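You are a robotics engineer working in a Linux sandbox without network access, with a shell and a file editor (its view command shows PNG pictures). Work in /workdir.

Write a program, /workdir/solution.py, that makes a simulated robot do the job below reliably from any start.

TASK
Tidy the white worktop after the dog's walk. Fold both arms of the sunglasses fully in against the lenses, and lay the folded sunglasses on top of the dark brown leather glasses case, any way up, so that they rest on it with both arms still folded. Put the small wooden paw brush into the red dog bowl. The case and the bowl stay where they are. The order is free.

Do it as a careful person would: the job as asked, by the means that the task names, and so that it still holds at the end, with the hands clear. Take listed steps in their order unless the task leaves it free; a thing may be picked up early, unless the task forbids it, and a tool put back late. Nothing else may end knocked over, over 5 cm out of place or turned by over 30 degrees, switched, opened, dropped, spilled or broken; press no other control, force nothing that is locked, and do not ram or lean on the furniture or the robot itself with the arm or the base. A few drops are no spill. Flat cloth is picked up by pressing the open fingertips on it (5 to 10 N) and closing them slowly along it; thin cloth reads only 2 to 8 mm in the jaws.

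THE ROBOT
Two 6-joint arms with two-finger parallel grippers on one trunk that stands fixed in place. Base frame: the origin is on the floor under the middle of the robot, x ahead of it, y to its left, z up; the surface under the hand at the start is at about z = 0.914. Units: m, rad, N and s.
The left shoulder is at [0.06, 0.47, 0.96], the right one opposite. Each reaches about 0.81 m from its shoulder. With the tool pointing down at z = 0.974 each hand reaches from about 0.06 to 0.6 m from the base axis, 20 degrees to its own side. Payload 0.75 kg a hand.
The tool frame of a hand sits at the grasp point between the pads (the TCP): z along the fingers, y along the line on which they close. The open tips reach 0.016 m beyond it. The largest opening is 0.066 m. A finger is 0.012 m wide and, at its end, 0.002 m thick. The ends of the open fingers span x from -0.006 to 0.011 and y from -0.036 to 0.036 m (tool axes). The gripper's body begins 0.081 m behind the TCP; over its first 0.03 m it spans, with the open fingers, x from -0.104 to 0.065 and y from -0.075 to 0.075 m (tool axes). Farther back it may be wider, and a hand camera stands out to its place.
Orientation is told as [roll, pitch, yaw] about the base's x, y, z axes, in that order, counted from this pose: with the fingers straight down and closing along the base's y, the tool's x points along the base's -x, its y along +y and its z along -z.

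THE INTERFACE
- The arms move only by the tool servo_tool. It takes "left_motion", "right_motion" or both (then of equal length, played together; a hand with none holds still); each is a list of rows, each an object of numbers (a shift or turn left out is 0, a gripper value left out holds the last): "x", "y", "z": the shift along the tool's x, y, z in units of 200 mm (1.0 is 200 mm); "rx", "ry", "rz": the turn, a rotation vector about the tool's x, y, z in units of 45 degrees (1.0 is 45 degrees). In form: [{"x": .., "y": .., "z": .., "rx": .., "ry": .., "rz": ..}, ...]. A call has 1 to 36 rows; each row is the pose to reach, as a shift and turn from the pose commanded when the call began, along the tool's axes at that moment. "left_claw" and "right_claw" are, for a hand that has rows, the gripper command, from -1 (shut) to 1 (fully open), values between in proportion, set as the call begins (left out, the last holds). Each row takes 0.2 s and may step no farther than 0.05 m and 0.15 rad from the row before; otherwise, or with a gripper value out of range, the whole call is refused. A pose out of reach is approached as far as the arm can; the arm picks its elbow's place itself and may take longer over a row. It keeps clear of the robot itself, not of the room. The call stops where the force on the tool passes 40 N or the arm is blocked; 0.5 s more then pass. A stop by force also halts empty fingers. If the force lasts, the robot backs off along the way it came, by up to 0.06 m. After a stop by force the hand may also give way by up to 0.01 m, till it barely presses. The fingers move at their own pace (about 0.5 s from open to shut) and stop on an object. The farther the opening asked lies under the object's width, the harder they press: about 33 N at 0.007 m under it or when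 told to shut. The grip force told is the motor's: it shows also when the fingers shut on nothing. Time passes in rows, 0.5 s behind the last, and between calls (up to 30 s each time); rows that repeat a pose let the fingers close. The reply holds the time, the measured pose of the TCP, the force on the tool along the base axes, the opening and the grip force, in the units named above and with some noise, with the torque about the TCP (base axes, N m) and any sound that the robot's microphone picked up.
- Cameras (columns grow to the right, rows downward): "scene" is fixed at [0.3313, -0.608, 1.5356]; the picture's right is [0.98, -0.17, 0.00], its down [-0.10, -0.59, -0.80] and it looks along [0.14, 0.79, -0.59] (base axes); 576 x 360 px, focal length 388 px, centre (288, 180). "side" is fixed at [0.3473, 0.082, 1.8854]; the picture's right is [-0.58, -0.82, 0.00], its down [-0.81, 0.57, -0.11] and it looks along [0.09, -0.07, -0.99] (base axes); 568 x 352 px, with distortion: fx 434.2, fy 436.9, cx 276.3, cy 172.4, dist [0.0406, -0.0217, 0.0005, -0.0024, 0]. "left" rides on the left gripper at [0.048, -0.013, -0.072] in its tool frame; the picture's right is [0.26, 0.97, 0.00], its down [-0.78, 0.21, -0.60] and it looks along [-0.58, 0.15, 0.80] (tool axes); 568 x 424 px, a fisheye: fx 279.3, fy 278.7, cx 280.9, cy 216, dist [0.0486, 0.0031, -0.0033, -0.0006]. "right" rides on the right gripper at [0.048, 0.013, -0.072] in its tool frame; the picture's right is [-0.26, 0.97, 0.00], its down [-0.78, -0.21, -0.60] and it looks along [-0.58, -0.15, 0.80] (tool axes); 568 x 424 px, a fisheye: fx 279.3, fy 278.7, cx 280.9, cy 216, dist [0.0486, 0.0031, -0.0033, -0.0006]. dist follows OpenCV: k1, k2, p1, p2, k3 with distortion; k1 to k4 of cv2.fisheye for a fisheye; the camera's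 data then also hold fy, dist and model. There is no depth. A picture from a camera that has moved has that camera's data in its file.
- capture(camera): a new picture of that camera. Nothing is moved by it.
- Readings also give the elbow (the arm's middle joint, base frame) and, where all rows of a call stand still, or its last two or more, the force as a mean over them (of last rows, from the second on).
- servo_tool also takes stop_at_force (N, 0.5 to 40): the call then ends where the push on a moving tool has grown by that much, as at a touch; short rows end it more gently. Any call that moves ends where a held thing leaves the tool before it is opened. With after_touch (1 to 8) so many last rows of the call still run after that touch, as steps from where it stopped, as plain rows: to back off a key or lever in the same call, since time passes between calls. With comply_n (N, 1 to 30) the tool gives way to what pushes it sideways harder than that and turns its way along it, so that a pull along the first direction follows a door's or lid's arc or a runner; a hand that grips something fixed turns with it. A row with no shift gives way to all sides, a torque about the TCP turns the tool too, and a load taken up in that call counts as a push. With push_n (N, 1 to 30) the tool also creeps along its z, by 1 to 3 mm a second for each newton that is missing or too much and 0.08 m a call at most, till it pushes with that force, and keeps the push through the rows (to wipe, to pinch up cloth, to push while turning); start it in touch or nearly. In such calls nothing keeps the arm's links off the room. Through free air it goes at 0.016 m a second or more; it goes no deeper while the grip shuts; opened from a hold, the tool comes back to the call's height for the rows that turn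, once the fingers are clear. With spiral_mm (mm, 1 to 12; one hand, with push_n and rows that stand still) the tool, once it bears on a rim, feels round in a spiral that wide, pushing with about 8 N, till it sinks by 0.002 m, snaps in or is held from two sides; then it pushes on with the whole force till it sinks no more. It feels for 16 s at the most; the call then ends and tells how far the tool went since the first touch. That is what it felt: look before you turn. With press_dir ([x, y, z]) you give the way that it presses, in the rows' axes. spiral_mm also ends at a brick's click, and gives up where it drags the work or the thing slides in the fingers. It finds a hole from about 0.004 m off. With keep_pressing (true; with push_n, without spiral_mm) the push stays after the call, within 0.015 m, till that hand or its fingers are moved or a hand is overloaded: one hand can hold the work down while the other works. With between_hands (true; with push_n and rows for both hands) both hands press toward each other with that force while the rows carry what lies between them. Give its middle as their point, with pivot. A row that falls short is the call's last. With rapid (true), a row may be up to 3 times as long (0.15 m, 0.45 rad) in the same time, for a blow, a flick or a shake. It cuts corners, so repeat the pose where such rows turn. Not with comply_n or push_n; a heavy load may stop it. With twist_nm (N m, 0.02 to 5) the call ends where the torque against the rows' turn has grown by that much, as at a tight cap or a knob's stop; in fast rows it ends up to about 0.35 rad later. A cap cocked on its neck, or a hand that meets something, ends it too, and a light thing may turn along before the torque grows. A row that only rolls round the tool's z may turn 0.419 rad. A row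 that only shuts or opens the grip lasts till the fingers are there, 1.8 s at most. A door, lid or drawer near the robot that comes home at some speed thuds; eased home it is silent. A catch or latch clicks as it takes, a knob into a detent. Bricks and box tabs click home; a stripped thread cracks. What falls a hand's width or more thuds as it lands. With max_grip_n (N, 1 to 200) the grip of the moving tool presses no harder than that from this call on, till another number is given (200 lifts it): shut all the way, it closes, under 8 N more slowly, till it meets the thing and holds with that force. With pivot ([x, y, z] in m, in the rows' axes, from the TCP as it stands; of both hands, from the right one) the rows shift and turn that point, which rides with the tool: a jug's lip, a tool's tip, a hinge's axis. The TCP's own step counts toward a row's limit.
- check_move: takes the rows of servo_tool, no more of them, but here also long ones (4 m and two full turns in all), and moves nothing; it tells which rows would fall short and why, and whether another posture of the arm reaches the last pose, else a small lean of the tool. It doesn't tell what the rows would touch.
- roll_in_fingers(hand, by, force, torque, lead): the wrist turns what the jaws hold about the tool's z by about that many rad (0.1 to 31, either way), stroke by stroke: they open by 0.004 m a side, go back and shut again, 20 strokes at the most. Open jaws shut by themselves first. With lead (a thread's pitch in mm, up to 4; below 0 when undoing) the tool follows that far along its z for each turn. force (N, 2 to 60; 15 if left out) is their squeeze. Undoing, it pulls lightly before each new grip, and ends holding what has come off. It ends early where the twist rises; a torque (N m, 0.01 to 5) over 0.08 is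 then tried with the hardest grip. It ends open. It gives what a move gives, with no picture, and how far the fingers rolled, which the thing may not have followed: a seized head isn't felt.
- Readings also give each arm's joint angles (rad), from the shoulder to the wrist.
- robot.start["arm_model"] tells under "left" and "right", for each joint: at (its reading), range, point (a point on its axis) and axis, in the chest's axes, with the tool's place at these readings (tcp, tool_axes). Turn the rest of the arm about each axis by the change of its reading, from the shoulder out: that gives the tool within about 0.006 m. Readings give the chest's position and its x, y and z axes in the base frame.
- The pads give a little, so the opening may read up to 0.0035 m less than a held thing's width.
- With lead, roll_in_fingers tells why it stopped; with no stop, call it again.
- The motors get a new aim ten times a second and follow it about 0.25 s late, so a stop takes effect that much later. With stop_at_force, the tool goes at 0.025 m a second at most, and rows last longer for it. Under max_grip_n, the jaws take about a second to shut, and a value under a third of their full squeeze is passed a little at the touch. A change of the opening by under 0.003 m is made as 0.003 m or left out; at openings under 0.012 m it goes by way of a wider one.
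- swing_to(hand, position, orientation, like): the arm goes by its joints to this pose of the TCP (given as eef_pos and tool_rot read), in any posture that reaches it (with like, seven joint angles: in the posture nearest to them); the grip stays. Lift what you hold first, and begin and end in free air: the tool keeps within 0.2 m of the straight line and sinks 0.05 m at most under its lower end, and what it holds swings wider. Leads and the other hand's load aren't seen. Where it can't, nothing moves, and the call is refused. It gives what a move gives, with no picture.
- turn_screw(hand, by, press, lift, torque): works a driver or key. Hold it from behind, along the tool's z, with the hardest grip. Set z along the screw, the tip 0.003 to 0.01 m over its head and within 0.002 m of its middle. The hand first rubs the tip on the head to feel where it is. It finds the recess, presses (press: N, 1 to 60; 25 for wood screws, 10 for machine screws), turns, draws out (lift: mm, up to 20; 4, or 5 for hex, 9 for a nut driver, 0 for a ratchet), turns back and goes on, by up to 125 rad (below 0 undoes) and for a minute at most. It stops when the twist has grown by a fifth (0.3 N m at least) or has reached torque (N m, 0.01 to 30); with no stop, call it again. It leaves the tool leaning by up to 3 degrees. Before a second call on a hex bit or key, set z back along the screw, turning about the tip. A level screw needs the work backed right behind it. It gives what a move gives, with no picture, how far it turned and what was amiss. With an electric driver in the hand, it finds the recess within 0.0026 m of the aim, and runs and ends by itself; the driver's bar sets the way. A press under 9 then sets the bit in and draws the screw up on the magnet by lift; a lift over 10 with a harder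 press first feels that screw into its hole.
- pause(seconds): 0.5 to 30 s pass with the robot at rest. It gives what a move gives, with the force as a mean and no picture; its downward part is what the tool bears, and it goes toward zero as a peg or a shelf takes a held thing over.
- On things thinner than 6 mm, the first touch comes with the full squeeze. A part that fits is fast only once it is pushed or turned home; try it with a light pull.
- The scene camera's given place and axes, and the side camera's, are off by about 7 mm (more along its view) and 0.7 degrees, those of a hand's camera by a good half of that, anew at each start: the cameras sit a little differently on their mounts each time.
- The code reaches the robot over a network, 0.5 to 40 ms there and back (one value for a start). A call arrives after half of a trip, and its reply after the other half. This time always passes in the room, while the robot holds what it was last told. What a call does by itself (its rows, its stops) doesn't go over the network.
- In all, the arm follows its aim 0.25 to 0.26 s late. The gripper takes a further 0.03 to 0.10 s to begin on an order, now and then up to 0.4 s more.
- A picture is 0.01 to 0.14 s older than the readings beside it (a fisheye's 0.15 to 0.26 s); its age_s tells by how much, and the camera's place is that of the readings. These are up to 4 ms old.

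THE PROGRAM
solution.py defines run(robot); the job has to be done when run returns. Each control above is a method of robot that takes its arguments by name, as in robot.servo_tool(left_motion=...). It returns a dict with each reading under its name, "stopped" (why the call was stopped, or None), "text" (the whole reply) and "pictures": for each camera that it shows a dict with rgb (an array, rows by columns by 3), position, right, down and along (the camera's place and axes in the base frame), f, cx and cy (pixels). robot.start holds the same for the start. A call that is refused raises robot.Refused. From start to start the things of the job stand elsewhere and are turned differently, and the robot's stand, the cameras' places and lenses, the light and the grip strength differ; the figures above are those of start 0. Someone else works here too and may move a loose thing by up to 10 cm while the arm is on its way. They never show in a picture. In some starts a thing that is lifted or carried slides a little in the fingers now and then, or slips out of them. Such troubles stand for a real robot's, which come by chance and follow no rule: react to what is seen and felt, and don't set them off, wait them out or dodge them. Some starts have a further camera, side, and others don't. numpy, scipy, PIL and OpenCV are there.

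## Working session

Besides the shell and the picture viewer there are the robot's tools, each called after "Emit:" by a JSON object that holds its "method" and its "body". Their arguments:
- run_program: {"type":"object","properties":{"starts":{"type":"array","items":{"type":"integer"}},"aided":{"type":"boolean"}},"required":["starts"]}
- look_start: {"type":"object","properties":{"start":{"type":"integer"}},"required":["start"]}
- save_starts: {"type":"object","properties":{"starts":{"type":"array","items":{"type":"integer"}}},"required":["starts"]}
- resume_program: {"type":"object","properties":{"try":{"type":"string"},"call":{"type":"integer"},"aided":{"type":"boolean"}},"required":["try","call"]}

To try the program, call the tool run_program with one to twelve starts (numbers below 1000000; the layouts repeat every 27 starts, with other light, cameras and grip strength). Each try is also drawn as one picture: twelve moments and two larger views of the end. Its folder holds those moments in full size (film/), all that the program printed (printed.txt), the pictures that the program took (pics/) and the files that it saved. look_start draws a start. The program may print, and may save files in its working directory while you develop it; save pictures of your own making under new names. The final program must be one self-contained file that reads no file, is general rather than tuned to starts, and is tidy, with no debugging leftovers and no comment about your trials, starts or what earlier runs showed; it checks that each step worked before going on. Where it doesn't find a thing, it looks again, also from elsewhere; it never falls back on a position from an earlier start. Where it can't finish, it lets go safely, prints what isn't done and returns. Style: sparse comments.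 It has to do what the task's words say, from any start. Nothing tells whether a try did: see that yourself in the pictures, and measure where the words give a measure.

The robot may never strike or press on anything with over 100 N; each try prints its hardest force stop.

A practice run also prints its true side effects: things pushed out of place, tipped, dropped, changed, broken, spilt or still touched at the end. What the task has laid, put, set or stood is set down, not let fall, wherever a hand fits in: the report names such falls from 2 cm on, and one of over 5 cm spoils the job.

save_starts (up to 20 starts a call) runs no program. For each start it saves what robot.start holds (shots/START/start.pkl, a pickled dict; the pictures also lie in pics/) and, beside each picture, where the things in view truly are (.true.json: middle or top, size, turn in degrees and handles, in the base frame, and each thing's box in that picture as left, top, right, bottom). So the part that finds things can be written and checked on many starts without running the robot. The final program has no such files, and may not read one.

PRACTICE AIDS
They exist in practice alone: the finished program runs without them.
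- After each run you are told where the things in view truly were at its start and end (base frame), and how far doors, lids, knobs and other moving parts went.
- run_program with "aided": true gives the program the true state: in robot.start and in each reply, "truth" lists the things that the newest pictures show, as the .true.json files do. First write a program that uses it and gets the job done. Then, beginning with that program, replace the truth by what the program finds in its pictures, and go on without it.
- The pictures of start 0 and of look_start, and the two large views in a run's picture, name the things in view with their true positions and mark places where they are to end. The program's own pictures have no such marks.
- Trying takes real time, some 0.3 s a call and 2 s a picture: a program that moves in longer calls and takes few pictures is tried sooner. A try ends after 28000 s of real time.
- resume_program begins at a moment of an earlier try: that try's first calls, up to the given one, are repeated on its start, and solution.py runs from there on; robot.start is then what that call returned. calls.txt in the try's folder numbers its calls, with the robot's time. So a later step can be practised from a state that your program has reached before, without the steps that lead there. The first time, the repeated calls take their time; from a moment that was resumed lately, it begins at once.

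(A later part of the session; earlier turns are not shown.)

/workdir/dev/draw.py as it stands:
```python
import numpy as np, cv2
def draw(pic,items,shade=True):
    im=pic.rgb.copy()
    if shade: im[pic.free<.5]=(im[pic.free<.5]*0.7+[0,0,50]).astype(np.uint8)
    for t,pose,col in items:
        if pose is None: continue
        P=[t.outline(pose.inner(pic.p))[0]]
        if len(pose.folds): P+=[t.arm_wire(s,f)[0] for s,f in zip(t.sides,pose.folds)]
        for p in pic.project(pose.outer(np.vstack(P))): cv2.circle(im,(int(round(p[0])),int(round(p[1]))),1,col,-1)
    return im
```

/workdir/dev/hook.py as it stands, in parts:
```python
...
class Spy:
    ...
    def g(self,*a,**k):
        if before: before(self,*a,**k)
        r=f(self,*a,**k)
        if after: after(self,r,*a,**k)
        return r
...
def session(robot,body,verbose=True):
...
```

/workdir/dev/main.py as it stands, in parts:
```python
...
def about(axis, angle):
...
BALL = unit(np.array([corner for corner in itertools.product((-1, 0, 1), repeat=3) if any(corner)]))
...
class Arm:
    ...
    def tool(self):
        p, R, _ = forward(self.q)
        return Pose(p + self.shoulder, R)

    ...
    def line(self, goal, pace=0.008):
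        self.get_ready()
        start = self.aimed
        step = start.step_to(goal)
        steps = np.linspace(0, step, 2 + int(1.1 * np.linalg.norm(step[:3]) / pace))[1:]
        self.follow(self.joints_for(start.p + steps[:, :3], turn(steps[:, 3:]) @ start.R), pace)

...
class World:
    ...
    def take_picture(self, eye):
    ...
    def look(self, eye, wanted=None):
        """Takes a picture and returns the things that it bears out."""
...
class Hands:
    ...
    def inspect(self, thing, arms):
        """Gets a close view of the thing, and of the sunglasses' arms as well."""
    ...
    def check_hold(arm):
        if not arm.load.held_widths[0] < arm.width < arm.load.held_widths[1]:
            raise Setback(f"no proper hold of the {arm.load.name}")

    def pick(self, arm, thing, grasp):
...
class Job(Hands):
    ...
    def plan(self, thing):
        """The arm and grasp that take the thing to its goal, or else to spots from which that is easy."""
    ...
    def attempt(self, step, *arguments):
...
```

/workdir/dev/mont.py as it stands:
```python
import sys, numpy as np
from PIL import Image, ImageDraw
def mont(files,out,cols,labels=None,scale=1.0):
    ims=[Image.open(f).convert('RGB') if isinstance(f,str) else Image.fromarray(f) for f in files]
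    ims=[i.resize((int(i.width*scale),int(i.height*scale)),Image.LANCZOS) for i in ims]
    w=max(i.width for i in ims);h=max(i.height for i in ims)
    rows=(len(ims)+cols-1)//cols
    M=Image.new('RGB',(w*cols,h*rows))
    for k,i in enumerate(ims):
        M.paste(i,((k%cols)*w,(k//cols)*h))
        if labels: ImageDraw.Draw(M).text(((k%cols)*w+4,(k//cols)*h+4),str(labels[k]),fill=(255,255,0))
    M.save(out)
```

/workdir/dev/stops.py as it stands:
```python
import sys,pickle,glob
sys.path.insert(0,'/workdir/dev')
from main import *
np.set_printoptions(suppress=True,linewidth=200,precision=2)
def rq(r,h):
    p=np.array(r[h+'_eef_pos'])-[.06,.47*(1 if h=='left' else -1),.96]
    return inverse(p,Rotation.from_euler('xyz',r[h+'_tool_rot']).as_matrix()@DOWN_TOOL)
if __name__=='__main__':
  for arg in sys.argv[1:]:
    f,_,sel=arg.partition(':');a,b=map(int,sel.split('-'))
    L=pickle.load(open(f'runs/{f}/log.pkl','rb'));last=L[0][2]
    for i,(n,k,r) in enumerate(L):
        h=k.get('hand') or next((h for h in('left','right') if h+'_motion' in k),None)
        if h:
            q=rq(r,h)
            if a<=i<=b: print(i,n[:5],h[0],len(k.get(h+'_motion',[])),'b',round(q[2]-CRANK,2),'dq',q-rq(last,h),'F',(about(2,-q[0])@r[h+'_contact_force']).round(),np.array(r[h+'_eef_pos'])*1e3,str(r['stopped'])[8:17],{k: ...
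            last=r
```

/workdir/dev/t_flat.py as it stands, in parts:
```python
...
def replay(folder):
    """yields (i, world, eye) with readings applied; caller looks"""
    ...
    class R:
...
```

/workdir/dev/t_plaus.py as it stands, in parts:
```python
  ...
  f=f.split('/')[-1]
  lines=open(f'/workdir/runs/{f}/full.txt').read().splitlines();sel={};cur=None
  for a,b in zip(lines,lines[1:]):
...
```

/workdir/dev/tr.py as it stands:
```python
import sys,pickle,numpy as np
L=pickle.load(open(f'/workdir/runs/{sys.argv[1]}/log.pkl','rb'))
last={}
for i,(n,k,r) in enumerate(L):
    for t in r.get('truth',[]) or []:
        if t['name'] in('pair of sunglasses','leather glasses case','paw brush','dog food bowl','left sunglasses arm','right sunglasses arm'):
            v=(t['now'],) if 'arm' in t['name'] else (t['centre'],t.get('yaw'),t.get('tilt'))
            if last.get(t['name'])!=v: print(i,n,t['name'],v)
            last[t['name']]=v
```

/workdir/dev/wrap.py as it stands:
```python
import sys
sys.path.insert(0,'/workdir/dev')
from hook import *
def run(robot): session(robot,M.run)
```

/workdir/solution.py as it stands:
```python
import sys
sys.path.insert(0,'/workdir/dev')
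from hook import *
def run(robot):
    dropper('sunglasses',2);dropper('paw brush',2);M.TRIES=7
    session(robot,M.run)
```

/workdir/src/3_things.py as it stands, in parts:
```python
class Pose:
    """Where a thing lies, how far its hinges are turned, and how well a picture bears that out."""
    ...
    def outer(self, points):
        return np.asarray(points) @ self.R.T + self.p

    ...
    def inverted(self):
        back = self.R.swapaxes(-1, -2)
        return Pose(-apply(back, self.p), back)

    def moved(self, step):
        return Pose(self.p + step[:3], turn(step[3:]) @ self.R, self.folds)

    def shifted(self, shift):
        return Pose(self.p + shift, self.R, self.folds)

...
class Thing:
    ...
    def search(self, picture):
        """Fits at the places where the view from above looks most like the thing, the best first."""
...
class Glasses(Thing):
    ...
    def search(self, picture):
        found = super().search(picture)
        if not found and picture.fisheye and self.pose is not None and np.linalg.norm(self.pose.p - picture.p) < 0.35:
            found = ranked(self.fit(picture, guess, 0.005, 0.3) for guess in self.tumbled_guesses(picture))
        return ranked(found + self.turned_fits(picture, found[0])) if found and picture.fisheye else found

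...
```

```bash
cd /workdir && cp dev/wrap.py solution.py; cat > dev/slips.py <<'EOF'
import sys,pickle,glob,numpy as np
for f in sorted(glob.glob('/workdir/runs/*/full.txt')):
    if int(f.split('/')[3][:3])<int(sys.argv[1]) or 'left the tool' not in open(f).read(): continue
    try: L=pickle.load(open(f.replace('full.txt','log.pkl'),'rb'))
    except Exception as e: print(f,'no log');continue
    T={};last=None
    for i,(n,k,r) in enumerate(L):
        old=dict(T)
        for t in r.get('truth',[]) or []: T[t['name']]=t
        if r.get('stopped') and 'left the tool' in r['stopped']:
            h='left' if 'left_motion' in k else 'right'
            nm='pair of sunglasses' if last[h+'_grip_width']>.045 else 'paw brush'
            print(f.split('/')[3],i,nm[-7:],r['stopped'][11:17],'of',len(k[h+'_motion']),'w',last[h+'_grip_width'],r[h+'_grip_width'],'F',last[h+'_grip_force'],r[h+'_grip_force'],'z',last[h+'_eef_pos'][2],r[h+'_eef_pos'][2],'dt',round(r['time_s']-last['time_s'],1),old[nm]['centre'],T[nm]['centre'],T[nm]['tilt'])
        if 'left_eef_pos' in r: last=r
EOF
python dev/slips.py 10; grep -n -B14 -A3 "did not fold" runs/020_start47/full.txt | cut -c1-190; python dev/tr.py 020_start47 | head -22
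```

```text
013_start9 79 glasses row 12 of 22 w 0.0583 0.0 F 31.1 24.5 z 0.9573 0.9979 dt 3.4 [0.424, -0.014, 0.939] [0.361, 0.031, 0.935] 104
017_start10 129 glasses row 14 of 29 w 0.0584 0.0 F 32.8 26.0 z 0.945 1.0064 dt 4.0 [0.481, -0.101, 0.932] [0.452, -0.025, 0.917] 89
017_start16 51 w brush row 6  of 7 w 0.0371 0.0 F 21.3 16.0 z 0.9449 0.962 dt 2.1 [0.553, 0.051, 0.931] [0.57, 0.047, 0.931] 0
017_start18 46 w brush row 5  of 36 w 0.035 0.0 F 28.1 20.6 z 0.9593 0.9929 dt 2.3 [0.576, -0.002, 0.946] [0.581, 0.012, 0.931] 0
017_start18 255 glasses row 27 of 29 w 0.0585 0.0 F 28.3 22.1 z 1.0194 1.0028 dt 6.0 [0.287, 0.047, 1.001] [0.46, 0.057, 0.936] 80
018_start16 53 w brush row 1  of 31 w 0.0279 0.0 F 0.2 16.5 z 0.96 0.9645 dt 0.8 [0.554, 0.044, 0.931] [0.565, 0.04, 0.931] 0
020_start12 112 glasses row 17 of 20 w 0.0588 0.0 F 24.1 18.6 z 0.9481 1.0015 dt 4.7 [0.48, -0.035, 0.932] [0.427, 0.038, 0.917] 89
020_start14 63 glasses row 6  of 6 w 0.0579 0.0 F 28.7 20.0 z 0.9356 0.957 dt 1.9 [0.512, -0.122, 0.917] [0.512, -0.123, 0.917] 89
020_start14 84 glasses row 5  of 6 w 0.057 0.0 F 27.9 20.3 z 0.9359 0.9559 dt 2.0 [0.515, -0.12, 0.917] [0.514, -0.121, 0.917] 89
020_start25 43 w brush row 5  of 15 w 0.0351 0.0 F 27.0 20.7 z 0.961 1.0122 dt 2.1 [0.414, 0.133, 0.95] [0.413, 0.13, 0.931] 0
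020_start25 143 glasses row 5  of 6 w 0.0571 0.0 F 27.2 20.9 z 0.9295 0.9504 dt 2.0 [0.383, 0.101, 0.917] [0.384, 0.1, 0.917] 89
020_start49 42 w brush row 4  of 20 w 0.0354 0.0 F 32.7 24.0 z 0.9627 1.0133 dt 1.9 [0.502, -0.072, 0.948] [0.499, -0.078, 0.931] 0
020_start8 66 glasses row 6  of 16 w 0.0584 0.0 F 33.6 23.9 z 0.9523 0.991 dt 1.9 [0.408, -0.222, 0.939] [0.414, -0.214, 0.917] 89
19-  17 look right | sungl [ 464 -101  914] y-2 t0 f[87.  0.] [0.98 1.  ] | case | missed []
20-  18 grip (0.0,) 0.0 25.8
21-  19 follow right [ 458. -205.  980.] lag [ 0.2 -0.3 -1.9] t 42.3
22-  20 look right | sungl [ 464 -101  914] y-2 t1 f[87. -0.] [1. 1.] | missed []
23-  21 follow right [ 462. -101.  949.] lag [0.9 0.6 0.8] t 48.4
24-  22 settle [ 1.2 -0.2  1.8] [13.8, 16.7, 0.0]
25-  23 follow right [ 451. -103.  991.] lag [-0.8 -1.1  0.7] t 51.5
26-  24 follow right [ 431. -122. 1007.] lag [-0.6  0.7  0.7] t 54.8
27-  25 grip (0.066,) 0.066 0.1
28-  26 look right | case | missed ['sunglasses']
29-  27 look scene | bowl | sungl [ 546 -105  914] y140 t0 f[87. 82.] [0. 0.] | case | paw b [506  18 914] y-3 t0 | missed []
30-  28 look side | bowl | sungl [ 546 -105  914] y141 t0 f[87. 82.] [0. 0.] | case | paw b [506  18 914] y-3 t0 | missed []
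31-  29 follow right [ 506. -106. 1006.] lag [-0.7 -1.4  0.1] t 61.2
32-  30 look right | sungl [ 543 -104  914] y-39 t0 f[87.  0.] [1. 1.] | paw b [506  18 914] y-3 t0 | missed []
33:Setback: an arm of the sunglasses did not fold
34-30 RECOVER
35-  31 follow right [ 492. -107. 1044.] lag [-0.2 -1.7  5.7] t 64.2
36-31 RECOVER
0 start left sunglasses arm (0.0,)
0 start right sunglasses arm (0.0,)
0 start pair of sunglasses ([0.463, -0.1, 0.917], -92.0, 89)
0 start leather glasses case ([0.348, 0.031, 0.93], -88.0, 0)
0 start paw brush ([0.503, 0.019, 0.931], 177.0, 0)
0 start dog food bowl ([0.451, 0.258, 0.941], 104.0, 0)
12 servo_tool left sunglasses arm (84.5,)
12 servo_tool pair of sunglasses ([0.464, -0.101, 0.917], -92.0, 89)
13 servo_tool left sunglasses arm (87.0,)
13 servo_tool pair of sunglasses ([0.463, -0.101, 0.917], -92.0, 89)
14 servo_tool pair of sunglasses ([0.462, -0.101, 0.917], -92.0, 89)
21 servo_tool right sunglasses arm (0.1,)
21 servo_tool pair of sunglasses ([0.541, -0.104, 0.917], -129.0, 89)
37 servo_tool right sunglasses arm (81.8,)
37 servo_tool pair of sunglasses ([0.541, -0.103, 0.917], -129.0, 89)
38 servo_tool right sunglasses arm (81.7,)
59 servo_tool paw brush ([0.502, 0.018, 0.948], 177.0, 0)
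61 servo_tool paw brush ([0.48, 0.208, 1.011], 167.0, 8)
62 servo_tool paw brush ([0.452, 0.266, 0.942], 143.0, 80)
62 servo_tool dog food bowl ([0.451, 0.257, 0.941], 104.0, 0)
63 servo_tool paw brush ([0.453, 0.267, 0.941], 143.0, 77)
79 servo_tool right sunglasses arm (81.8,)
```

```bash
cd /workdir && cat dev/grasps.py; python dev/grasps.py 18 2>&1 | tail -50
```

```text
"""re-executes a saved main.py against a log (replies by index)"""
import sys,pickle,glob,re
sys.path.insert(0,'/workdir/dev')
from stops import *
for f in sorted(glob.glob('runs/01[3-9]*/full.txt')+glob.glob('runs/0[2-9]*/full.txt')):
    if len(sys.argv)>1 and f[5:8]<sys.argv[1]: continue
    T=open(f).read().splitlines();L=None
    for i,l in enumerate(T):
        if 'PICK' in l and 'sungl' in l:
            h=l.split()[2];g=T[i-1]
            for j in range(i+1,len(T)):
                if T[j].startswith('Setb'): break
                if 'grip (0.0' in T[j]:
                    L=L or pickle.load(open(f[:-8]+'log.pkl','rb'))
                    fl=[x for x in T[i:j] if 'follow' in x][-1];n=int(fl.split()[0]);r=L[n][2];r2=L[int(T[j].split()[0])][2]
                    print(f[5:-9],n,re.search(r'grasp (\[.*?\])',g)[1],fl[fl.index('['):fl.index(' t ')],'Fz',r[h+'_contact_force'][2],r2[h+'_contact_force'][2],'dz',round((r2[h+'_eef_pos'][2]-r[h+'_eef_pos'][2])*1e3,1),T[j].split()[-2]);break
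```

```bash
cd /workdir && sed -n '/^5[0-9] PICK/,/Setback/p' runs/020_start14/full.txt | cut -c1-170;  grep -n "plan" runs/020_start14/full.txt runs/018_start16/full.txt runs/020_start25/full.txt| cut -c1-170; grep -B16 "Setback: the left" runs/018_start16/full.txt | cut -c1-170
```

```text
53 PICK right sunglasses 
  54 follow right [ 527. -200.  983.] lag [-1.5 -0.5  0.1] t 113.9
  55 look right | sungl [ 509 -126  914] y3 t1 f[87. 82.] [0. 0.] | missed ['paw brush']
  56 follow right [ 519. -182.  957.] lag [-0.2 -0.8  3.3] t 116.4
  57 look right | sungl [ 509 -126  914] y3 t1 f[87. 82.] [0. 0.] | missed ['paw brush']
  58 follow right [ 516. -176.  947.] lag [-0.7 -0.5  2.8] t 118.1
  59 settle [-0.3  0.8 -0.4] [5.5, 0.9, 6.4]
  60 follow right [ 513. -169.  932.] lag [-0.3  0.2 -0.8] t 120.7
  61 look right | sungl [ 509 -126  914] y3 t1 f[87. 82.] [0. 0.] | missed ['paw brush']
  62 grip (0.0,) 0.0579 28.7
   !! 63 stopped in row 6 (right hand): the held thing left the tool; the comma {}
Setback: the right arm stopped in row 6 (right hand): the held thing left the tool; the commanded pose is now the measured one
runs/020_start14/full.txt:33:  plan [inf 1.4] left grasp [16.  1. 30.] [[-0.0, -0.99, 0.14], [-0.68, -0.1, -0.72]] 
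runs/020_start14/full.txt:39:  plan [inf 1.4] left grasp [16.  1. 30.] [[0.0, -0.99, 0.14], [-0.68, -0.1, -0.72]] 
runs/020_start14/full.txt:59:  plan [0.7 inf] right grasp [  2. -43.  19.] [[-0.92, -0.4, -0.0], [-0.23, 0.52, -0.83]] 
runs/020_start14/full.txt:65:  plan [0.7 inf] right grasp [  2. -43.  19.] [[-0.92, -0.4, -0.0], [-0.23, 0.52, -0.83]] 
runs/020_start14/full.txt:88:  plan [0.7 inf] right grasp [  2. -43.  19.] [[-0.92, -0.4, -0.0], [-0.23, 0.52, -0.83]] 
runs/020_start14/full.txt:93:  plan [0.7 inf] right grasp [  2. -43.  19.] [[-0.92, -0.4, -0.0], [-0.23, 0.52, -0.83]] 
runs/020_start14/full.txt:114:  plan [0.7 inf] right grasp [  2. -43.  19.] [[-0.92, -0.4, -0.0], [-0.23, 0.52, -0.83]] 
runs/020_start14/full.txt:119:  plan [0.7 inf] right grasp [  2. -43.  19.] [[-0.92, -0.4, -0.0], [-0.23, 0.52, -0.83]] 
runs/018_start16/full.txt:31:  plan [inf 1.8] left grasp [ 0.  2. 33.] [[0.17, -0.95, 0.28], [-0.38, -0.32, -0.87]] 
runs/018_start16/full.txt:37:  plan [inf 1.7] left grasp [ 0.  2. 33.] [[0.17, -0.95, 0.28], [-0.38, -0.32, -0.87]] 
runs/018_start16/full.txt:62:  plan [inf 2.5] left grasp [ 1.  2. 32.] [[0.17, -0.95, 0.28], [-0.51, -0.33, -0.79]] 
runs/018_start16/full.txt:67:  plan [inf 2.5] left grasp [ 1.  2. 32.] [[0.17, -0.95, 0.28], [-0.51, -0.33, -0.79]] 
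runs/018_start16/full.txt:96:  plan [0.3 8.2] right grasp [  1. -40.  19.] [[-1.0, -0.07, -0.0], [-0.02, 0.29, -0.96]] 
runs/018_start16/full.txt:102:  plan [0.3 inf] right grasp [  1. -40.  19.] [[-1.0, -0.07, -0.0], [-0.02, 0.29, -0.96]] 
runs/020_start25/full.txt:31:  plan [inf  0.] left grasp [ 3.  0. 30.] [[-0.0, 1.0, -0.0], [0.0, -0.0, -1.0]] 
runs/020_start25/full.txt:37:  plan [inf  0.] left grasp [ 3.  0. 30.] [[0.0, 1.0, -0.0], [0.0, -0.0, -1.0]] 
runs/020_start25/full.txt:61:  plan [inf 0.1] left grasp [ 3.  0. 31.] [[0.0, 1.0, -0.0], [-0.0, -0.0, -1.0]] 
runs/020_start25/full.txt:66:  plan [inf 0.1] left grasp [ 3.  0. 30.] [[0.0, 1.0, -0.0], [-0.0, -0.0, -1.0]] 
runs/020_start25/full.txt:93:  plan [0.2 0.2] right grasp [  1. -40.  20.] [[-0.97, -0.24, 0.0], [-0.07, 0.29, -0.96]] 
runs/020_start25/full.txt:99:  plan [0.2 0.2] right grasp [  1. -40.  20.] [[-0.97, -0.24, 0.0], [-0.07, 0.29, -0.96]] 
runs/020_start25/full.txt:125:  plan [1.2 1.8] right grasp [  3. -43.  19.] [[-0.84, -0.55, -0.0], [-0.31, 0.47, -0.83]] 
runs/020_start25/full.txt:130:  plan [1.1 1.7] right grasp [  3. -43.  19.] [[-0.84, -0.55, -0.0], [-0.31, 0.47, -0.83]] 
runs/020_start25/full.txt:155:  plan [2.5 0.9] left grasp [ 3. 43. 17.] [[-0.84, 0.55, 0.0], [-0.08, -0.12, -0.99]] 
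runs/020_start25/full.txt:161:  plan [2.5 0.9] left grasp [ 3. 43. 18.] [[-0.84, 0.55, 0.0], [-0.08, -0.12, -0.99]] 
runs/020_start25/full.txt:182:  plan [2.5 0.6] left grasp [ 3. 43. 17.] [[-0.84, 0.55, 0.0], [-0.08, -0.12, -0.99]] 
runs/020_start25/full.txt:191:  plan [2.5 0.6] left grasp [ 3. 43. 18.] [[-0.84, 0.55, 0.0], [-0.08, -0.12, -0.99]] 
  plan [inf 1.7] left grasp [ 0.  2. 33.] [[0.17, -0.95, 0.28], [-0.38, -0.32, -0.87]] 
34 PICK left paw brush 
  37 follow left [ 543.   83. 1004.] lag [-0.5  1.8  4.9] t 114.3
  38 look left | paw b [552  51 914] y64 t0 | missed ['sunglasses']
  39 follow left [547.  71. 980.] lag [0.5 1.  0.8] t 120.7
  40 look left | paw b [552  51 914] y64 t0 | missed ['sunglasses']
  41 follow left [548.  64. 973.] lag [-0.1 -0.5  4.8] t 125.3
  45 settle [0.9 0.  2.1] [4.8, -3.1, 3.1]
  47 follow left [552.  51. 950.] lag [ 1.5 -1.1  3.8] t 139.0
  48 follow left [550.  52. 942.] lag [-0.4 -0.4  0.2] t 142.4
  49 look left | paw b [552  51 914] y64 t0 | missed ['sunglasses']
  50 grip (0.0,) 0.0364 20.9
  51 follow left [549.  51. 963.] lag [-0.9 -0.4  3.1] t 145.8
  52 look left | paw b [552  41 931] y66 t21 | missed ['sunglasses']
52 PUT left  dog bowl
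   !! 53 stopped in row 1 (left hand): the held thing left the tool; the comman {}
Setback: the left arm stopped in row 1 (left hand): the held thing left the tool; the commanded pose is now the measured one
```

```bash
cd /workdir && python dev/grasps.py 016 2>&1 | tail -60; cat dev/raw.py; grep -n "look right" runs/020_start14/full.txt | sed -n 8,24p | cut -c1-120
```

```text
016_start0 105 [  0. -38.  18.] [ 510. -205.  933.] lag [-0.4  2.1  0.2] Fz 2.6 1.3 dz -0.1 0.0585
016_start2 91 [  1. -40.  20.] [ 502. -204.  933.] lag [ 0.  -0.4  0.1] Fz 7.6 2.0 dz -0.2 0.0585
016_start4 105 [  1. -42.  19.] [ 520. -220.  933.] lag [ 0.4 -2.7 -0.8] Fz 19.2 11.1 dz 0.0 0.0582
016_start5 92 [ -1. -35.  17.] [ 434. -236.  931.] lag [0.6 0.  0. ] Fz 14.5 12.8 dz 0.0 0.0585
016_start66 71 [  1. -42.  19.] [ 490. -116.  934.] lag [-0.5  0.9  0.5] Fz 4.9 1.7 dz -0.1 0.0585
017_start10 124 [  1. -43.  19.] [ 474. -144.  933.] lag [ 0.1 -1.  -0.7] Fz 8.1 8.0 dz 0.1 0.0584
017_start10 149 [ 1. 40. 19.] [439.  17. 935.] lag [ 0.4 -0.7  1.6] Fz 1.6 0.0 dz 0.0 0.0569
017_start13 65 [ 1. 42. 18.] [478.  38. 933.] lag [-0.  -0.1 -0.1] Fz 7.0 2.0 dz -0.2 0.0583
017_start16 180 [-0. 37. 19.] [554. -88. 938.] lag [3.1 2.3 4.6] Fz 1.1 6.9 dz 6.8 0.0164
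017_start16 199 [  1. -43.  19.] [ 557. -162.  933.] lag [-0.7  0.2  0.7] Fz 5.7 8.7 dz -1.1 0.0585
017_start17 69 [  1. -40.  19.] [ 482. -169.  933.] lag [-0.6  1.   0. ] Fz 6.5 6.7 dz -0.1 0.0585
017_start18 194 [  1. -40.  19.] [ 481. -145.  936.] lag [2.  1.2 2.9] Fz 5.6 12.7 dz 1.9 0.0182
017_start18 213 [-0. 36. 20.] [480. -78. 937.] lag [1.  1.3 2.8] Fz 0.9 5.6 dz 3.9 0.0179
017_start18 241 [ -0. -36.  19.] [ 427. -201.  934.] lag [1.3 0.4 1.5] Fz -0.7 0.5 dz -0.1 0.0585
017_start18 291 [ -2. -36.  -7.] [494.  68. 938.] lag [ 0.9 -2.3 -0.4] Fz 7.3 14.9 dz -0.3 0.057
017_start21 100 [  3. -43.  19.] [ 477. -133.  933.] lag [ 0.9 -0.2 -0.1] Fz 8.4 4.4 dz -0.1 0.0568
017_start4 95 [  1. -42.  19.] [ 517. -218.  934.] lag [-0.6 -0.  -0. ] Fz 6.3 3.3 dz -0.1 0.0585
017_start9 79 [ -0. -37.  19.] [419. -52. 934.] lag [ 1.6 -0.9  0.9] Fz -1.8 0.2 dz 0.1 0.0586
018_start10 130 [  1. -43.  20.] [ 481. -143.  933.] lag [2.  0.7 2. ] Fz 8.2 4.7 dz -0.1 0.0567
018_start15 78 [  0. -37.  19.] [436. -30. 933.] lag [-1.8 -0.9  1.9] Fz 7.7 8.3 dz -0.2 0.0585
018_start16 112 [  1. -40.  19.] [ 490. -131.  932.] lag [ 0.   0.2 -1.7] Fz 11.4 14.4 dz 0.0 0.0572
018_start18 71 [  1. -40.  19.] [ 478. -145.  933.] lag [-0.3  0.8  0.8] Fz 7.0 9.7 dz -0.1 0.0585
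018_start20 74 [  0. -38.  19.] [ 460. -141.  932.] lag [ 0.1  0.4 -0.8] Fz 8.1 7.6 dz 0.1 0.0585
018_start22 71 [ 1. 41. 19.] [ 439. -146.  932.] lag [ 0.7  0.7 -0.5] Fz 6.8 3.0 dz 0.1 0.0585
018_start23 95 [  1. -44.  19.] [469. -67. 933.] lag [1.9 2.2 4.4] Fz 14.0 9.7 dz 0.1 0.0569
018_start26 111 [  1. -44.  18.] [ 447. -138.  934.] lag [2.6 0.9 7.7] Fz 19.0 16.5 dz -0.1 0.057
020_start12 85 [  1. -42.  19.] [ 488. -122.  933.] lag [ 0.4 -1.8 -0.2] Fz 6.3 7.7 dz -0.1 0.0568
020_start12 107 [  1. -42.  19.] [480. -77. 933.] lag [-1.2 -0.   0.1] Fz 5.4 7.6 dz -0.1 0.0588
020_start12 133 [  1. -42.  19.] [408.  -0. 933.] lag [-0.2  0.4  3.4] Fz 6.2 10.1 dz -0.2 0.058
020_start14 60 [  2. -43.  19.] [ 513. -169.  932.] lag [-0.3  0.2 -0.8] Fz 6.6 4.2 dz 0.0 0.0579
020_start14 81 [  2. -43.  19.] [ 512. -170.  933.] lag [ 0.6 -0.3 -0.1] Fz 6.4 6.3 dz -0.1 0.057
020_start14 104 [  2. -43.  19.] [ 508. -169.  932.] lag [ 0.3 -1.  -0.3] Fz 9.5 11.3 dz -0.1 0.057
020_start25 88 [  1. -40.  20.] [411. -66. 933.] lag [2.2 1.4 4.1] Fz 7.8 3.5 dz 0.1 0.0586
020_start25 116 [  3. -43.  19.] [376.  41. 934.] lag [0.7 2.1 8. ] Fz 6.7 0.5 dz 0.0 0.0568
020_start25 140 [ 3. 43. 18.] [400. 143. 932.] lag [-0.3 -0.4  0.4] Fz 5.8 4.7 dz -0.4 0.0571
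020_start25 164 [ 3. 43. 18.] [401. 141. 931.] lag [-0.7 -0.2 -0.1] Fz 6.4 8.1 dz -0.1 0.0574
020_start3 84 [ -0. -37.  20.] [445. -40. 933.] lag [-0.6  1.1 -0.5] Fz -1.4 0.9 dz 0.0 0.0586
020_start3 106 [  0. -39.  19.] [453.  22. 931.] lag [-0.4  0.3 -1.3] Fz 3.4 13.4 dz -0.1 0.0586
020_start37 60 [  2. -43.  19.] [ 479. -147.  934.] lag [ 0.7 -1.1  0.2] Fz 6.8 6.8 dz -0.3 0.0568
020_start47 77 [  0. -38.  19.] [ 518. -133.  932.] lag [-0.1  0.5  4.5] Fz 6.6 14.4 dz -0.8 0.0585
020_start47 104 [ -2. -37.  15.] [414. -32. 943.] lag [ 0.5 -0.6  3.5] Fz 14.4 5.4 dz -0.6 0.0585
020_start47 133 [  3. -43.  19.] [429. -31. 933.] lag [0.5 0.1 4.5] Fz 8.4 3.2 dz -0.1 0.0568
020_start49 121 [ 1. 41. 18.] [ 438. -150.  933.] lag [-0.8  1.6  0.3] Fz 5.8 3.8 dz -0.2 0.0584
020_start49 156 [-1. 39. 18.] [ 432. -113.  948.] lag [2.1 0.5 7.9] Fz 17.0 8.0 dz -0.9 0.0574
020_start49 179 [  1. -40.  19.] [ 357. -147.  933.] lag [ 0.8 -0.9 -0.2] Fz 6.3 8.7 dz -0.4 0.057
020_start8 61 [ 1. 42. 18.] [ 410. -176.  932.] lag [-0.5 -1.1  0.2] Fz 12.8 13.9 dz 0.1 0.0584
020_start8 82 [ 1. 42. 17.] [ 415. -167.  932.] lag [-0.2 -0.1  0.6] Fz 6.8 13.2 dz -0.2 0.0584
020_start8 110 [ 2. 42. 17.] [408. -40. 931.] lag [1.1 0.7 6.8] Fz 3.3 2.9 dz 0.1 0.0577
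import sys,pickle
sys.path.insert(0,'/workdir/dev')
from mont import mont
I=[];N=[]
for arg in sys.argv[1:]:
    d,_,sel=arg.partition(':');L=pickle.load(open(f'/workdir/runs/{d}/log.pkl','rb'))
    for x in sel.split(','):
        a,_,b=x.partition('-')
        for i in range(int(a),int(b or a)+1):
            if i<len(L) and L[i][0]=='capture':
                for k,p in L[i][2]['pictures'].items(): I.append(p['rgb']);N.append(f'{d} {i} {k}')
mont(I,'/workdir/dev/a.png',min(3,len(I)) if len(I)<10 else 4,N,1 if len(I)<10 else .75)
64:  53 look right | sungl [ 510 -126  914] y3 t1 f[87. 82.] [0.95 0.96] | case | missed ['paw brush']
68:  55 look right | sungl [ 509 -126  914] y3 t1 f[87. 82.] [0. 0.] | missed ['paw brush']
70:  57 look right | sungl [ 509 -126  914] y3 t1 f[87. 82.] [0. 0.] | missed ['paw brush']
74:  61 look right | sungl [ 509 -126  914] y3 t1 f[87. 82.] [0. 0.] | missed ['paw brush']
85:  69 look right | sungl [ 509 -126  914] y2 t0 f[87. 82.] [0.59 0.91] | missed ['paw brush']
87:  71 look right | sungl [ 508 -126  914] y1 t0 f[87. 82.] [0.9  0.96] | case | missed ['paw brush']
90:  73 look right | case | missed ['paw brush']
92:  75 look right | sungl [ 509 -126  914] y1 t0 f[87. 82.] [0.62 0.91] | missed ['paw brush']
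96:  77 look right | sungl [ 508 -126  914] y1 t0 f[87. 82.] [0. 0.] | missed ['paw brush']
98:  79 look right | sungl [ 508 -126  914] y1 t0 f[87. 82.] [0. 0.] | missed ['paw brush']
102:  82 look right | sungl [ 508 -126  914] y1 t0 f[87. 82.] [0. 0.] | missed ['paw brush']
113:  90 look right | sungl [ 511 -124  914] y-7 t0 f[87. 82.] [0.97 0.82] | missed ['paw brush']
116:  92 look right | bowl | case | missed ['paw brush']
118:  94 look right | sungl [ 511 -124  914] y-7 t0 f[87. 82.] [0.95 0.94] | missed ['paw brush']
122:  96 look right | sungl [ 511 -124  914] y-7 t0 f[87. 82.] [0. 0.] | missed ['paw brush']
124:  98 look right | sungl [ 511 -124  914] y-7 t0 f[87. 82.] [0. 0.] | missed ['paw brush']
128:  105 look right | sungl [ 511 -124  914] y-7 t0 f[87. 82.] [0. 0.] | missed ['paw brush']
```

```bash
cd /workdir && cat > dev/t_contact.py <<'EOF'
"""where the rim meets the fingers (tool mm) in the last picture before each grasp of the glasses"""
import sys,re,glob
sys.path.insert(0,'/workdir/dev')
from t_flat import *
cv2.setNumThreads(1)
for f in sys.argv[1:]:
  f=f.split('/')[-1]
  lines=open(f'/workdir/runs/{f}/full.txt').read().splitlines();sel={};cur=None;poses={}
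  for j,(a,b) in enumerate(zip(lines,lines[1:])):
    if 'PICK' in a: cur='sungl' in a
    m=re.search(r'(\d+) look .*sungl \[(.*?)\] y(\S+) t(\d+) f\[(.*?)\]',a)
    if m: poses[int(m[1])]=Pose(np.array(m[2].split(),float)/1e3,about(2,np.radians(float(m[3]))),np.radians(np.array(m[5].split(),float))),int(m[4])
    if cur and ' look ' in a and 'grip (0.0' in b:
        nxt=next((k for k in range(j,len(lines)) if 'Setback' in lines[k] or 'grip (0.066' in lines[k]),j)
        sel[int(a.split()[0])]=(b.split()[-2:],('SLIP%d'%(nxt-j)) if 'left the tool' in lines[nxt] else '');cur=None
  for i,w,e in replay(f):
    if not sel or i>max(sel): break
    if e in w.arms and len(e.finger_views)<5 and i not in sel: w.take_picture(e)
    if i in sel and i in poses and poses[i][1]<5:
        t=w.glasses;pic=w.take_picture(e)
        fits=[t.fit(pic,poses[i][0].moved(np.r_[d,0,0,0]),.012,.08) for d in np.vstack([np.zeros(3),BALL[::2]*.008])]
        fit=max(fits,key=lambda x:x.score);h=e.tool.inverted()@fit
        a=np.linspace(0,6.283,360);rim=t.radius*np.c_[np.cos(a),-np.sin(a),-.036*np.cos(a)]
        P=min((h.outer(rim+t.lens*[1,s,1]) for s in(1,-1)),key=lambda P:np.linalg.norm(P.mean(0)))
        c=P[[P[:,1].argmin(),P[:,1].argmax()]]*1e3
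        if h.R[1,0]<0: c=c[::-1]
        print(f,i,f'sup {fit.support:.2f} lean {np.arccos(-h.R[2,2]):.2f} skew {np.arcsin(abs(h.R[1,1])):.2f} brow',c[0].round(1),'cheek',c[1].round(1),*sel[i][0],sel[i][1],flush=True)
EOF
(timeout 560 python dev/t_contact.py runs/016* runs/017* runs/018* > /tmp/c1.txt 2>&1 &  timeout 560 python dev/t_contact.py runs/020* > /tmp/c2.txt 2>&1; wait); cat /tmp/c1.txt /tmp/c2.txt | sed 's/\[ */[/g; s/  */ /g' | sort -k17,17
```

```text
017_start16 181 sup 0.83 lean 0.45 skew 0.24 brow [9.7 29.5 15.6] cheek [10.7 -26.7 17.7] 0.0164 20.8 
017_start18 214 sup 0.85 lean 0.62 skew 0.24 brow [8.5 28.4 15.4] cheek [9. -27.9 16.4] 0.0179 27.9 
017_start18 195 sup 0.87 lean 0.31 skew 0.24 brow [5.5 31. 14.8] cheek [6.4 -25.2 17.4] 0.0182 27.9 
018_start10 131 sup 0.78 lean 0.61 skew 0.24 brow [5.2 30.5 12.5] cheek [6.4 -25.7 13.9] 0.0567 32.8 
020_start25 117 sup 0.61 lean 0.60 skew 0.59 brow [6.3 30.1 13.2] cheek [7.7 -26.1 15.1] 0.0568 26.9 
020_start37 61 sup 0.73 lean 0.60 skew 0.24 brow [3.7 29.1 13.8] cheek [5. -27.1 15.7] 0.0568 32.5 
020_start47 134 sup 0.63 lean 0.60 skew 0.56 brow [4.6 28.9 12.4] cheek [5.9 -27.3 14.6] 0.0568 32.9 
017_start10 150 sup 0.73 lean 0.31 skew 0.07 brow [4.8 -28.2 14.6] cheek [5.4 28. 16.2] 0.0569 32.6 
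018_start23 96 sup 0.73 lean 0.62 skew 0.05 brow [6.1 30.1 11.7] cheek [7.4 -26.1 13.4] 0.0569 31.1 
018_start26 112 sup 0.63 lean 0.62 skew 0.05 brow [5.1 30.7 12.3] cheek [6.8 -25.4 14.4] 0.057 22.0 
020_start14 105 sup 0.66 lean 0.61 skew 0.39 brow [3.5 27.8 13.1] cheek [4.9 -28.4 14.7] 0.057 28.2 
020_start14 82 sup 0.72 lean 0.61 skew 0.40 brow [4.4 28.6 13.6] cheek [5.6 -27.6 15.1] 0.057 27.9 SLIP3
020_start49 180 sup 0.90 lean 0.31 skew 0.58 brow [3.8 29.3 12.3] cheek [4.3 -26.9 14.5] 0.057 33.1 
018_start16 113 sup 0.85 lean 0.30 skew 0.07 brow [3.3 27.8 12.1] cheek [3.6 -28.4 13.8] 0.0572 20.7 
020_start25 165 sup 0.93 lean 0.15 skew 0.58 brow [1.6 28. 13.3] cheek [1.5 -28.3 14.4] 0.0574 26.9 
020_start8 111 sup 0.92 lean 0.02 skew 0.41 brow [4.9 28.8 12.7] cheek [5.1 -27.4 13.5] 0.0577 33.2 
020_start14 61 sup 0.73 lean 0.59 skew 0.40 brow [5. 28.1 12.5] cheek [6.1 -28.1 14.2] 0.0579 28.7 SLIP3
020_start12 134 sup 0.84 lean 0.46 skew 0.40 brow [4.1 28.3 12.6] cheek [5.2 -27.9 14.3] 0.058 23.7 
016_start4 106 sup 0.76 lean 0.45 skew 0.24 brow [1.6 28.2 13.4] cheek [2.3 -28. 15.3] 0.0582 32.0 
017_start13 66 sup 0.87 lean 0.45 skew 0.24 brow [4.2 -28.4 12.6] cheek [5.1 27.8 14.4] 0.0583 33.1 
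017_start10 125 sup 0.73 lean 0.60 skew 0.23 brow [3.7 28.1 13.5] cheek [4.5 -28.1 14.6] 0.0584 33.1 SLIP6
020_start49 122 sup 0.89 lean 0.15 skew 0.24 brow [4.5 27.6 13.7] cheek [4.6 -28.6 14.9] 0.0584 32.7 
020_start8 62 sup 0.90 lean 0.02 skew 0.23 brow [1.6 28.3 12.7] cheek [1.5 -27.9 13.8] 0.0584 33.3 SLIP6
020_start8 83 sup 0.87 lean 0.02 skew 0.23 brow [2.6 28.4 12.5] cheek [2.5 -27.8 13.4] 0.0584 33.1 
016_start2 92 sup 0.93 lean 0.30 skew 0.24 brow [3.8 28.6 12.9] cheek [4.8 -27.5 15.3] 0.0585 31.0 
016_start5 93 sup 0.91 lean 0.16 skew 0.25 brow [3.2 28.6 12.8] cheek [2.7 -27.6 14.6] 0.0585 33.0 
016_start66 72 sup 0.87 lean 0.45 skew 0.23 brow [5.4 28.9 13.1] cheek [6.5 -27.2 15.1] 0.0585 30.4 
017_start16 200 sup 0.66 lean 0.60 skew 0.23 brow [6.2 27.5 13.5] cheek [6.8 -28.8 14.5] 0.0585 21.1 
017_start17 70 sup 0.91 lean 0.31 skew 0.24 brow [4.7 28.1 12.4] cheek [5. -28.1 14.2] 0.0585 33.2 
017_start18 242 sup 0.88 lean 0.59 skew 0.25 brow [4.5 -29.3 15.1] cheek [5.1 26.9 15.8] 0.0585 28.3 SLIP14
017_start4 96 sup 0.83 lean 0.45 skew 0.24 brow [4.5 28.2 12.6] cheek [5.3 -28. 14.8] 0.0585 33.3 
018_start15 79 sup 0.81 lean 0.45 skew 0.24 brow [4.9 -26.2 13.6] cheek [5.4 30. 15.1] 0.0585 32.0 
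018_start18 72 sup 0.91 lean 0.30 skew 0.24 brow [4.4 28.6 11.8] cheek [5. -27.6 13.6] 0.0585 27.6 
018_start20 75 sup 0.93 lean 0.15 skew 0.24 brow [3.1 28.8 11.8] cheek [3.6 -27.4 14.1] 0.0585 33.1 
018_start22 72 sup 0.89 lean 0.14 skew 0.24 brow [4.1 29. 12.3] cheek [4.5 -27.2 14.6] 0.0585 33.0 
020_start47 78 sup 0.80 lean 0.17 skew 0.24 brow [4.4 28.1 11.9] cheek [4.7 -28.1 14.7] 0.0585 33.0 
017_start9 80 sup 0.81 lean 0.46 skew 0.25 brow [5.1 -30.2 13.6] cheek [5.9 26. 15.1] 0.0586 31.0 
020_start25 89 sup 0.84 lean 0.31 skew 0.24 brow [4.7 30.6 11.6] cheek [5.5 -25.6 14.2] 0.0586 27.0 
020_start3 107 sup 0.89 lean 0.29 skew 0.24 brow [3.6 -28.1 12.1] cheek [4.1 28.1 13.4] 0.0586 28.9 
020_start3 85 sup 0.88 lean 0.45 skew 0.24 brow [3.1 -27.9 13.4] cheek [4.1 28.3 15.4] 0.0586 29.3 
016_start0 106 sup 0.87 lean 0.15 skew 0.25 brow [5.9 28.6 13. ] cheek [6.3 -27.6 14.4] 0.0585 33.5 
017_start21 101 sup 0.62 lean 0.61 skew 0.58 brow [4.5 29.1 14. ] cheek [4.9 -27.2 14.7] 0.0568 32.5 
020_start12 108 sup 0.83 lean 0.45 skew 0.24 brow [4.2 27.1 13.2] cheek [5.2 -29.1 15. ] 0.0588 23.9 SLIP6
020_start12 86 sup 0.81 lean 0.46 skew 0.24 brow [2.3 28.4 13.4] cheek [3.3 -27.8 15. ] 0.0568 24.1 
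020_start25 141 sup 0.90 lean 0.15 skew 0.58 brow [2. 28. 13.] cheek [1.9 -28.2 15. ] 0.0571 27.2 SLIP3
```

```bash
cd /workdir
cat > dev/x_hold.py <<'EOF'
import sys
sys.path.insert(0,'/workdir/dev')
from hook import *
def body(robot):
    j=M.Job(robot);w=j.world;g=w.glasses
    j.attempt(j.survey)
    for _ in range(3):
        if j.attempt(j.fold): break
    def hold():
        j.inspect(g,j.arms);arm,grasp,_=j.plan(g);j.inspect(g,[arm]);j.pick(arm,g,grasp);t0=arm.tool;o=[]
        try:
            for i in range(10):
                P=min((arm.held.outer(g.lens*[1,s,1]) for s in(1,-1)),key=np.linalg.norm)*1e3
                if i%3==0: o.append(f'{P[0]:.1f},{P[2]:.1f},{np.degrees(np.arctan2(arm.held.R[0,2],-arm.held.R[2,2])):.0f}')
                arm.line(t0.shifted(np.array([0,0,.02])*((i+1)%2)),.01);w.look(arm);j.check_hold(arm)
        finally: print('ERR',i,arm.width,*o)
    for _ in range(2): j.attempt(hold)
    j.attempt(j.survey)
def run(robot): session(robot,body)
EOF
cp dev/x_hold.py solution.py
```

```text
(no output)
```

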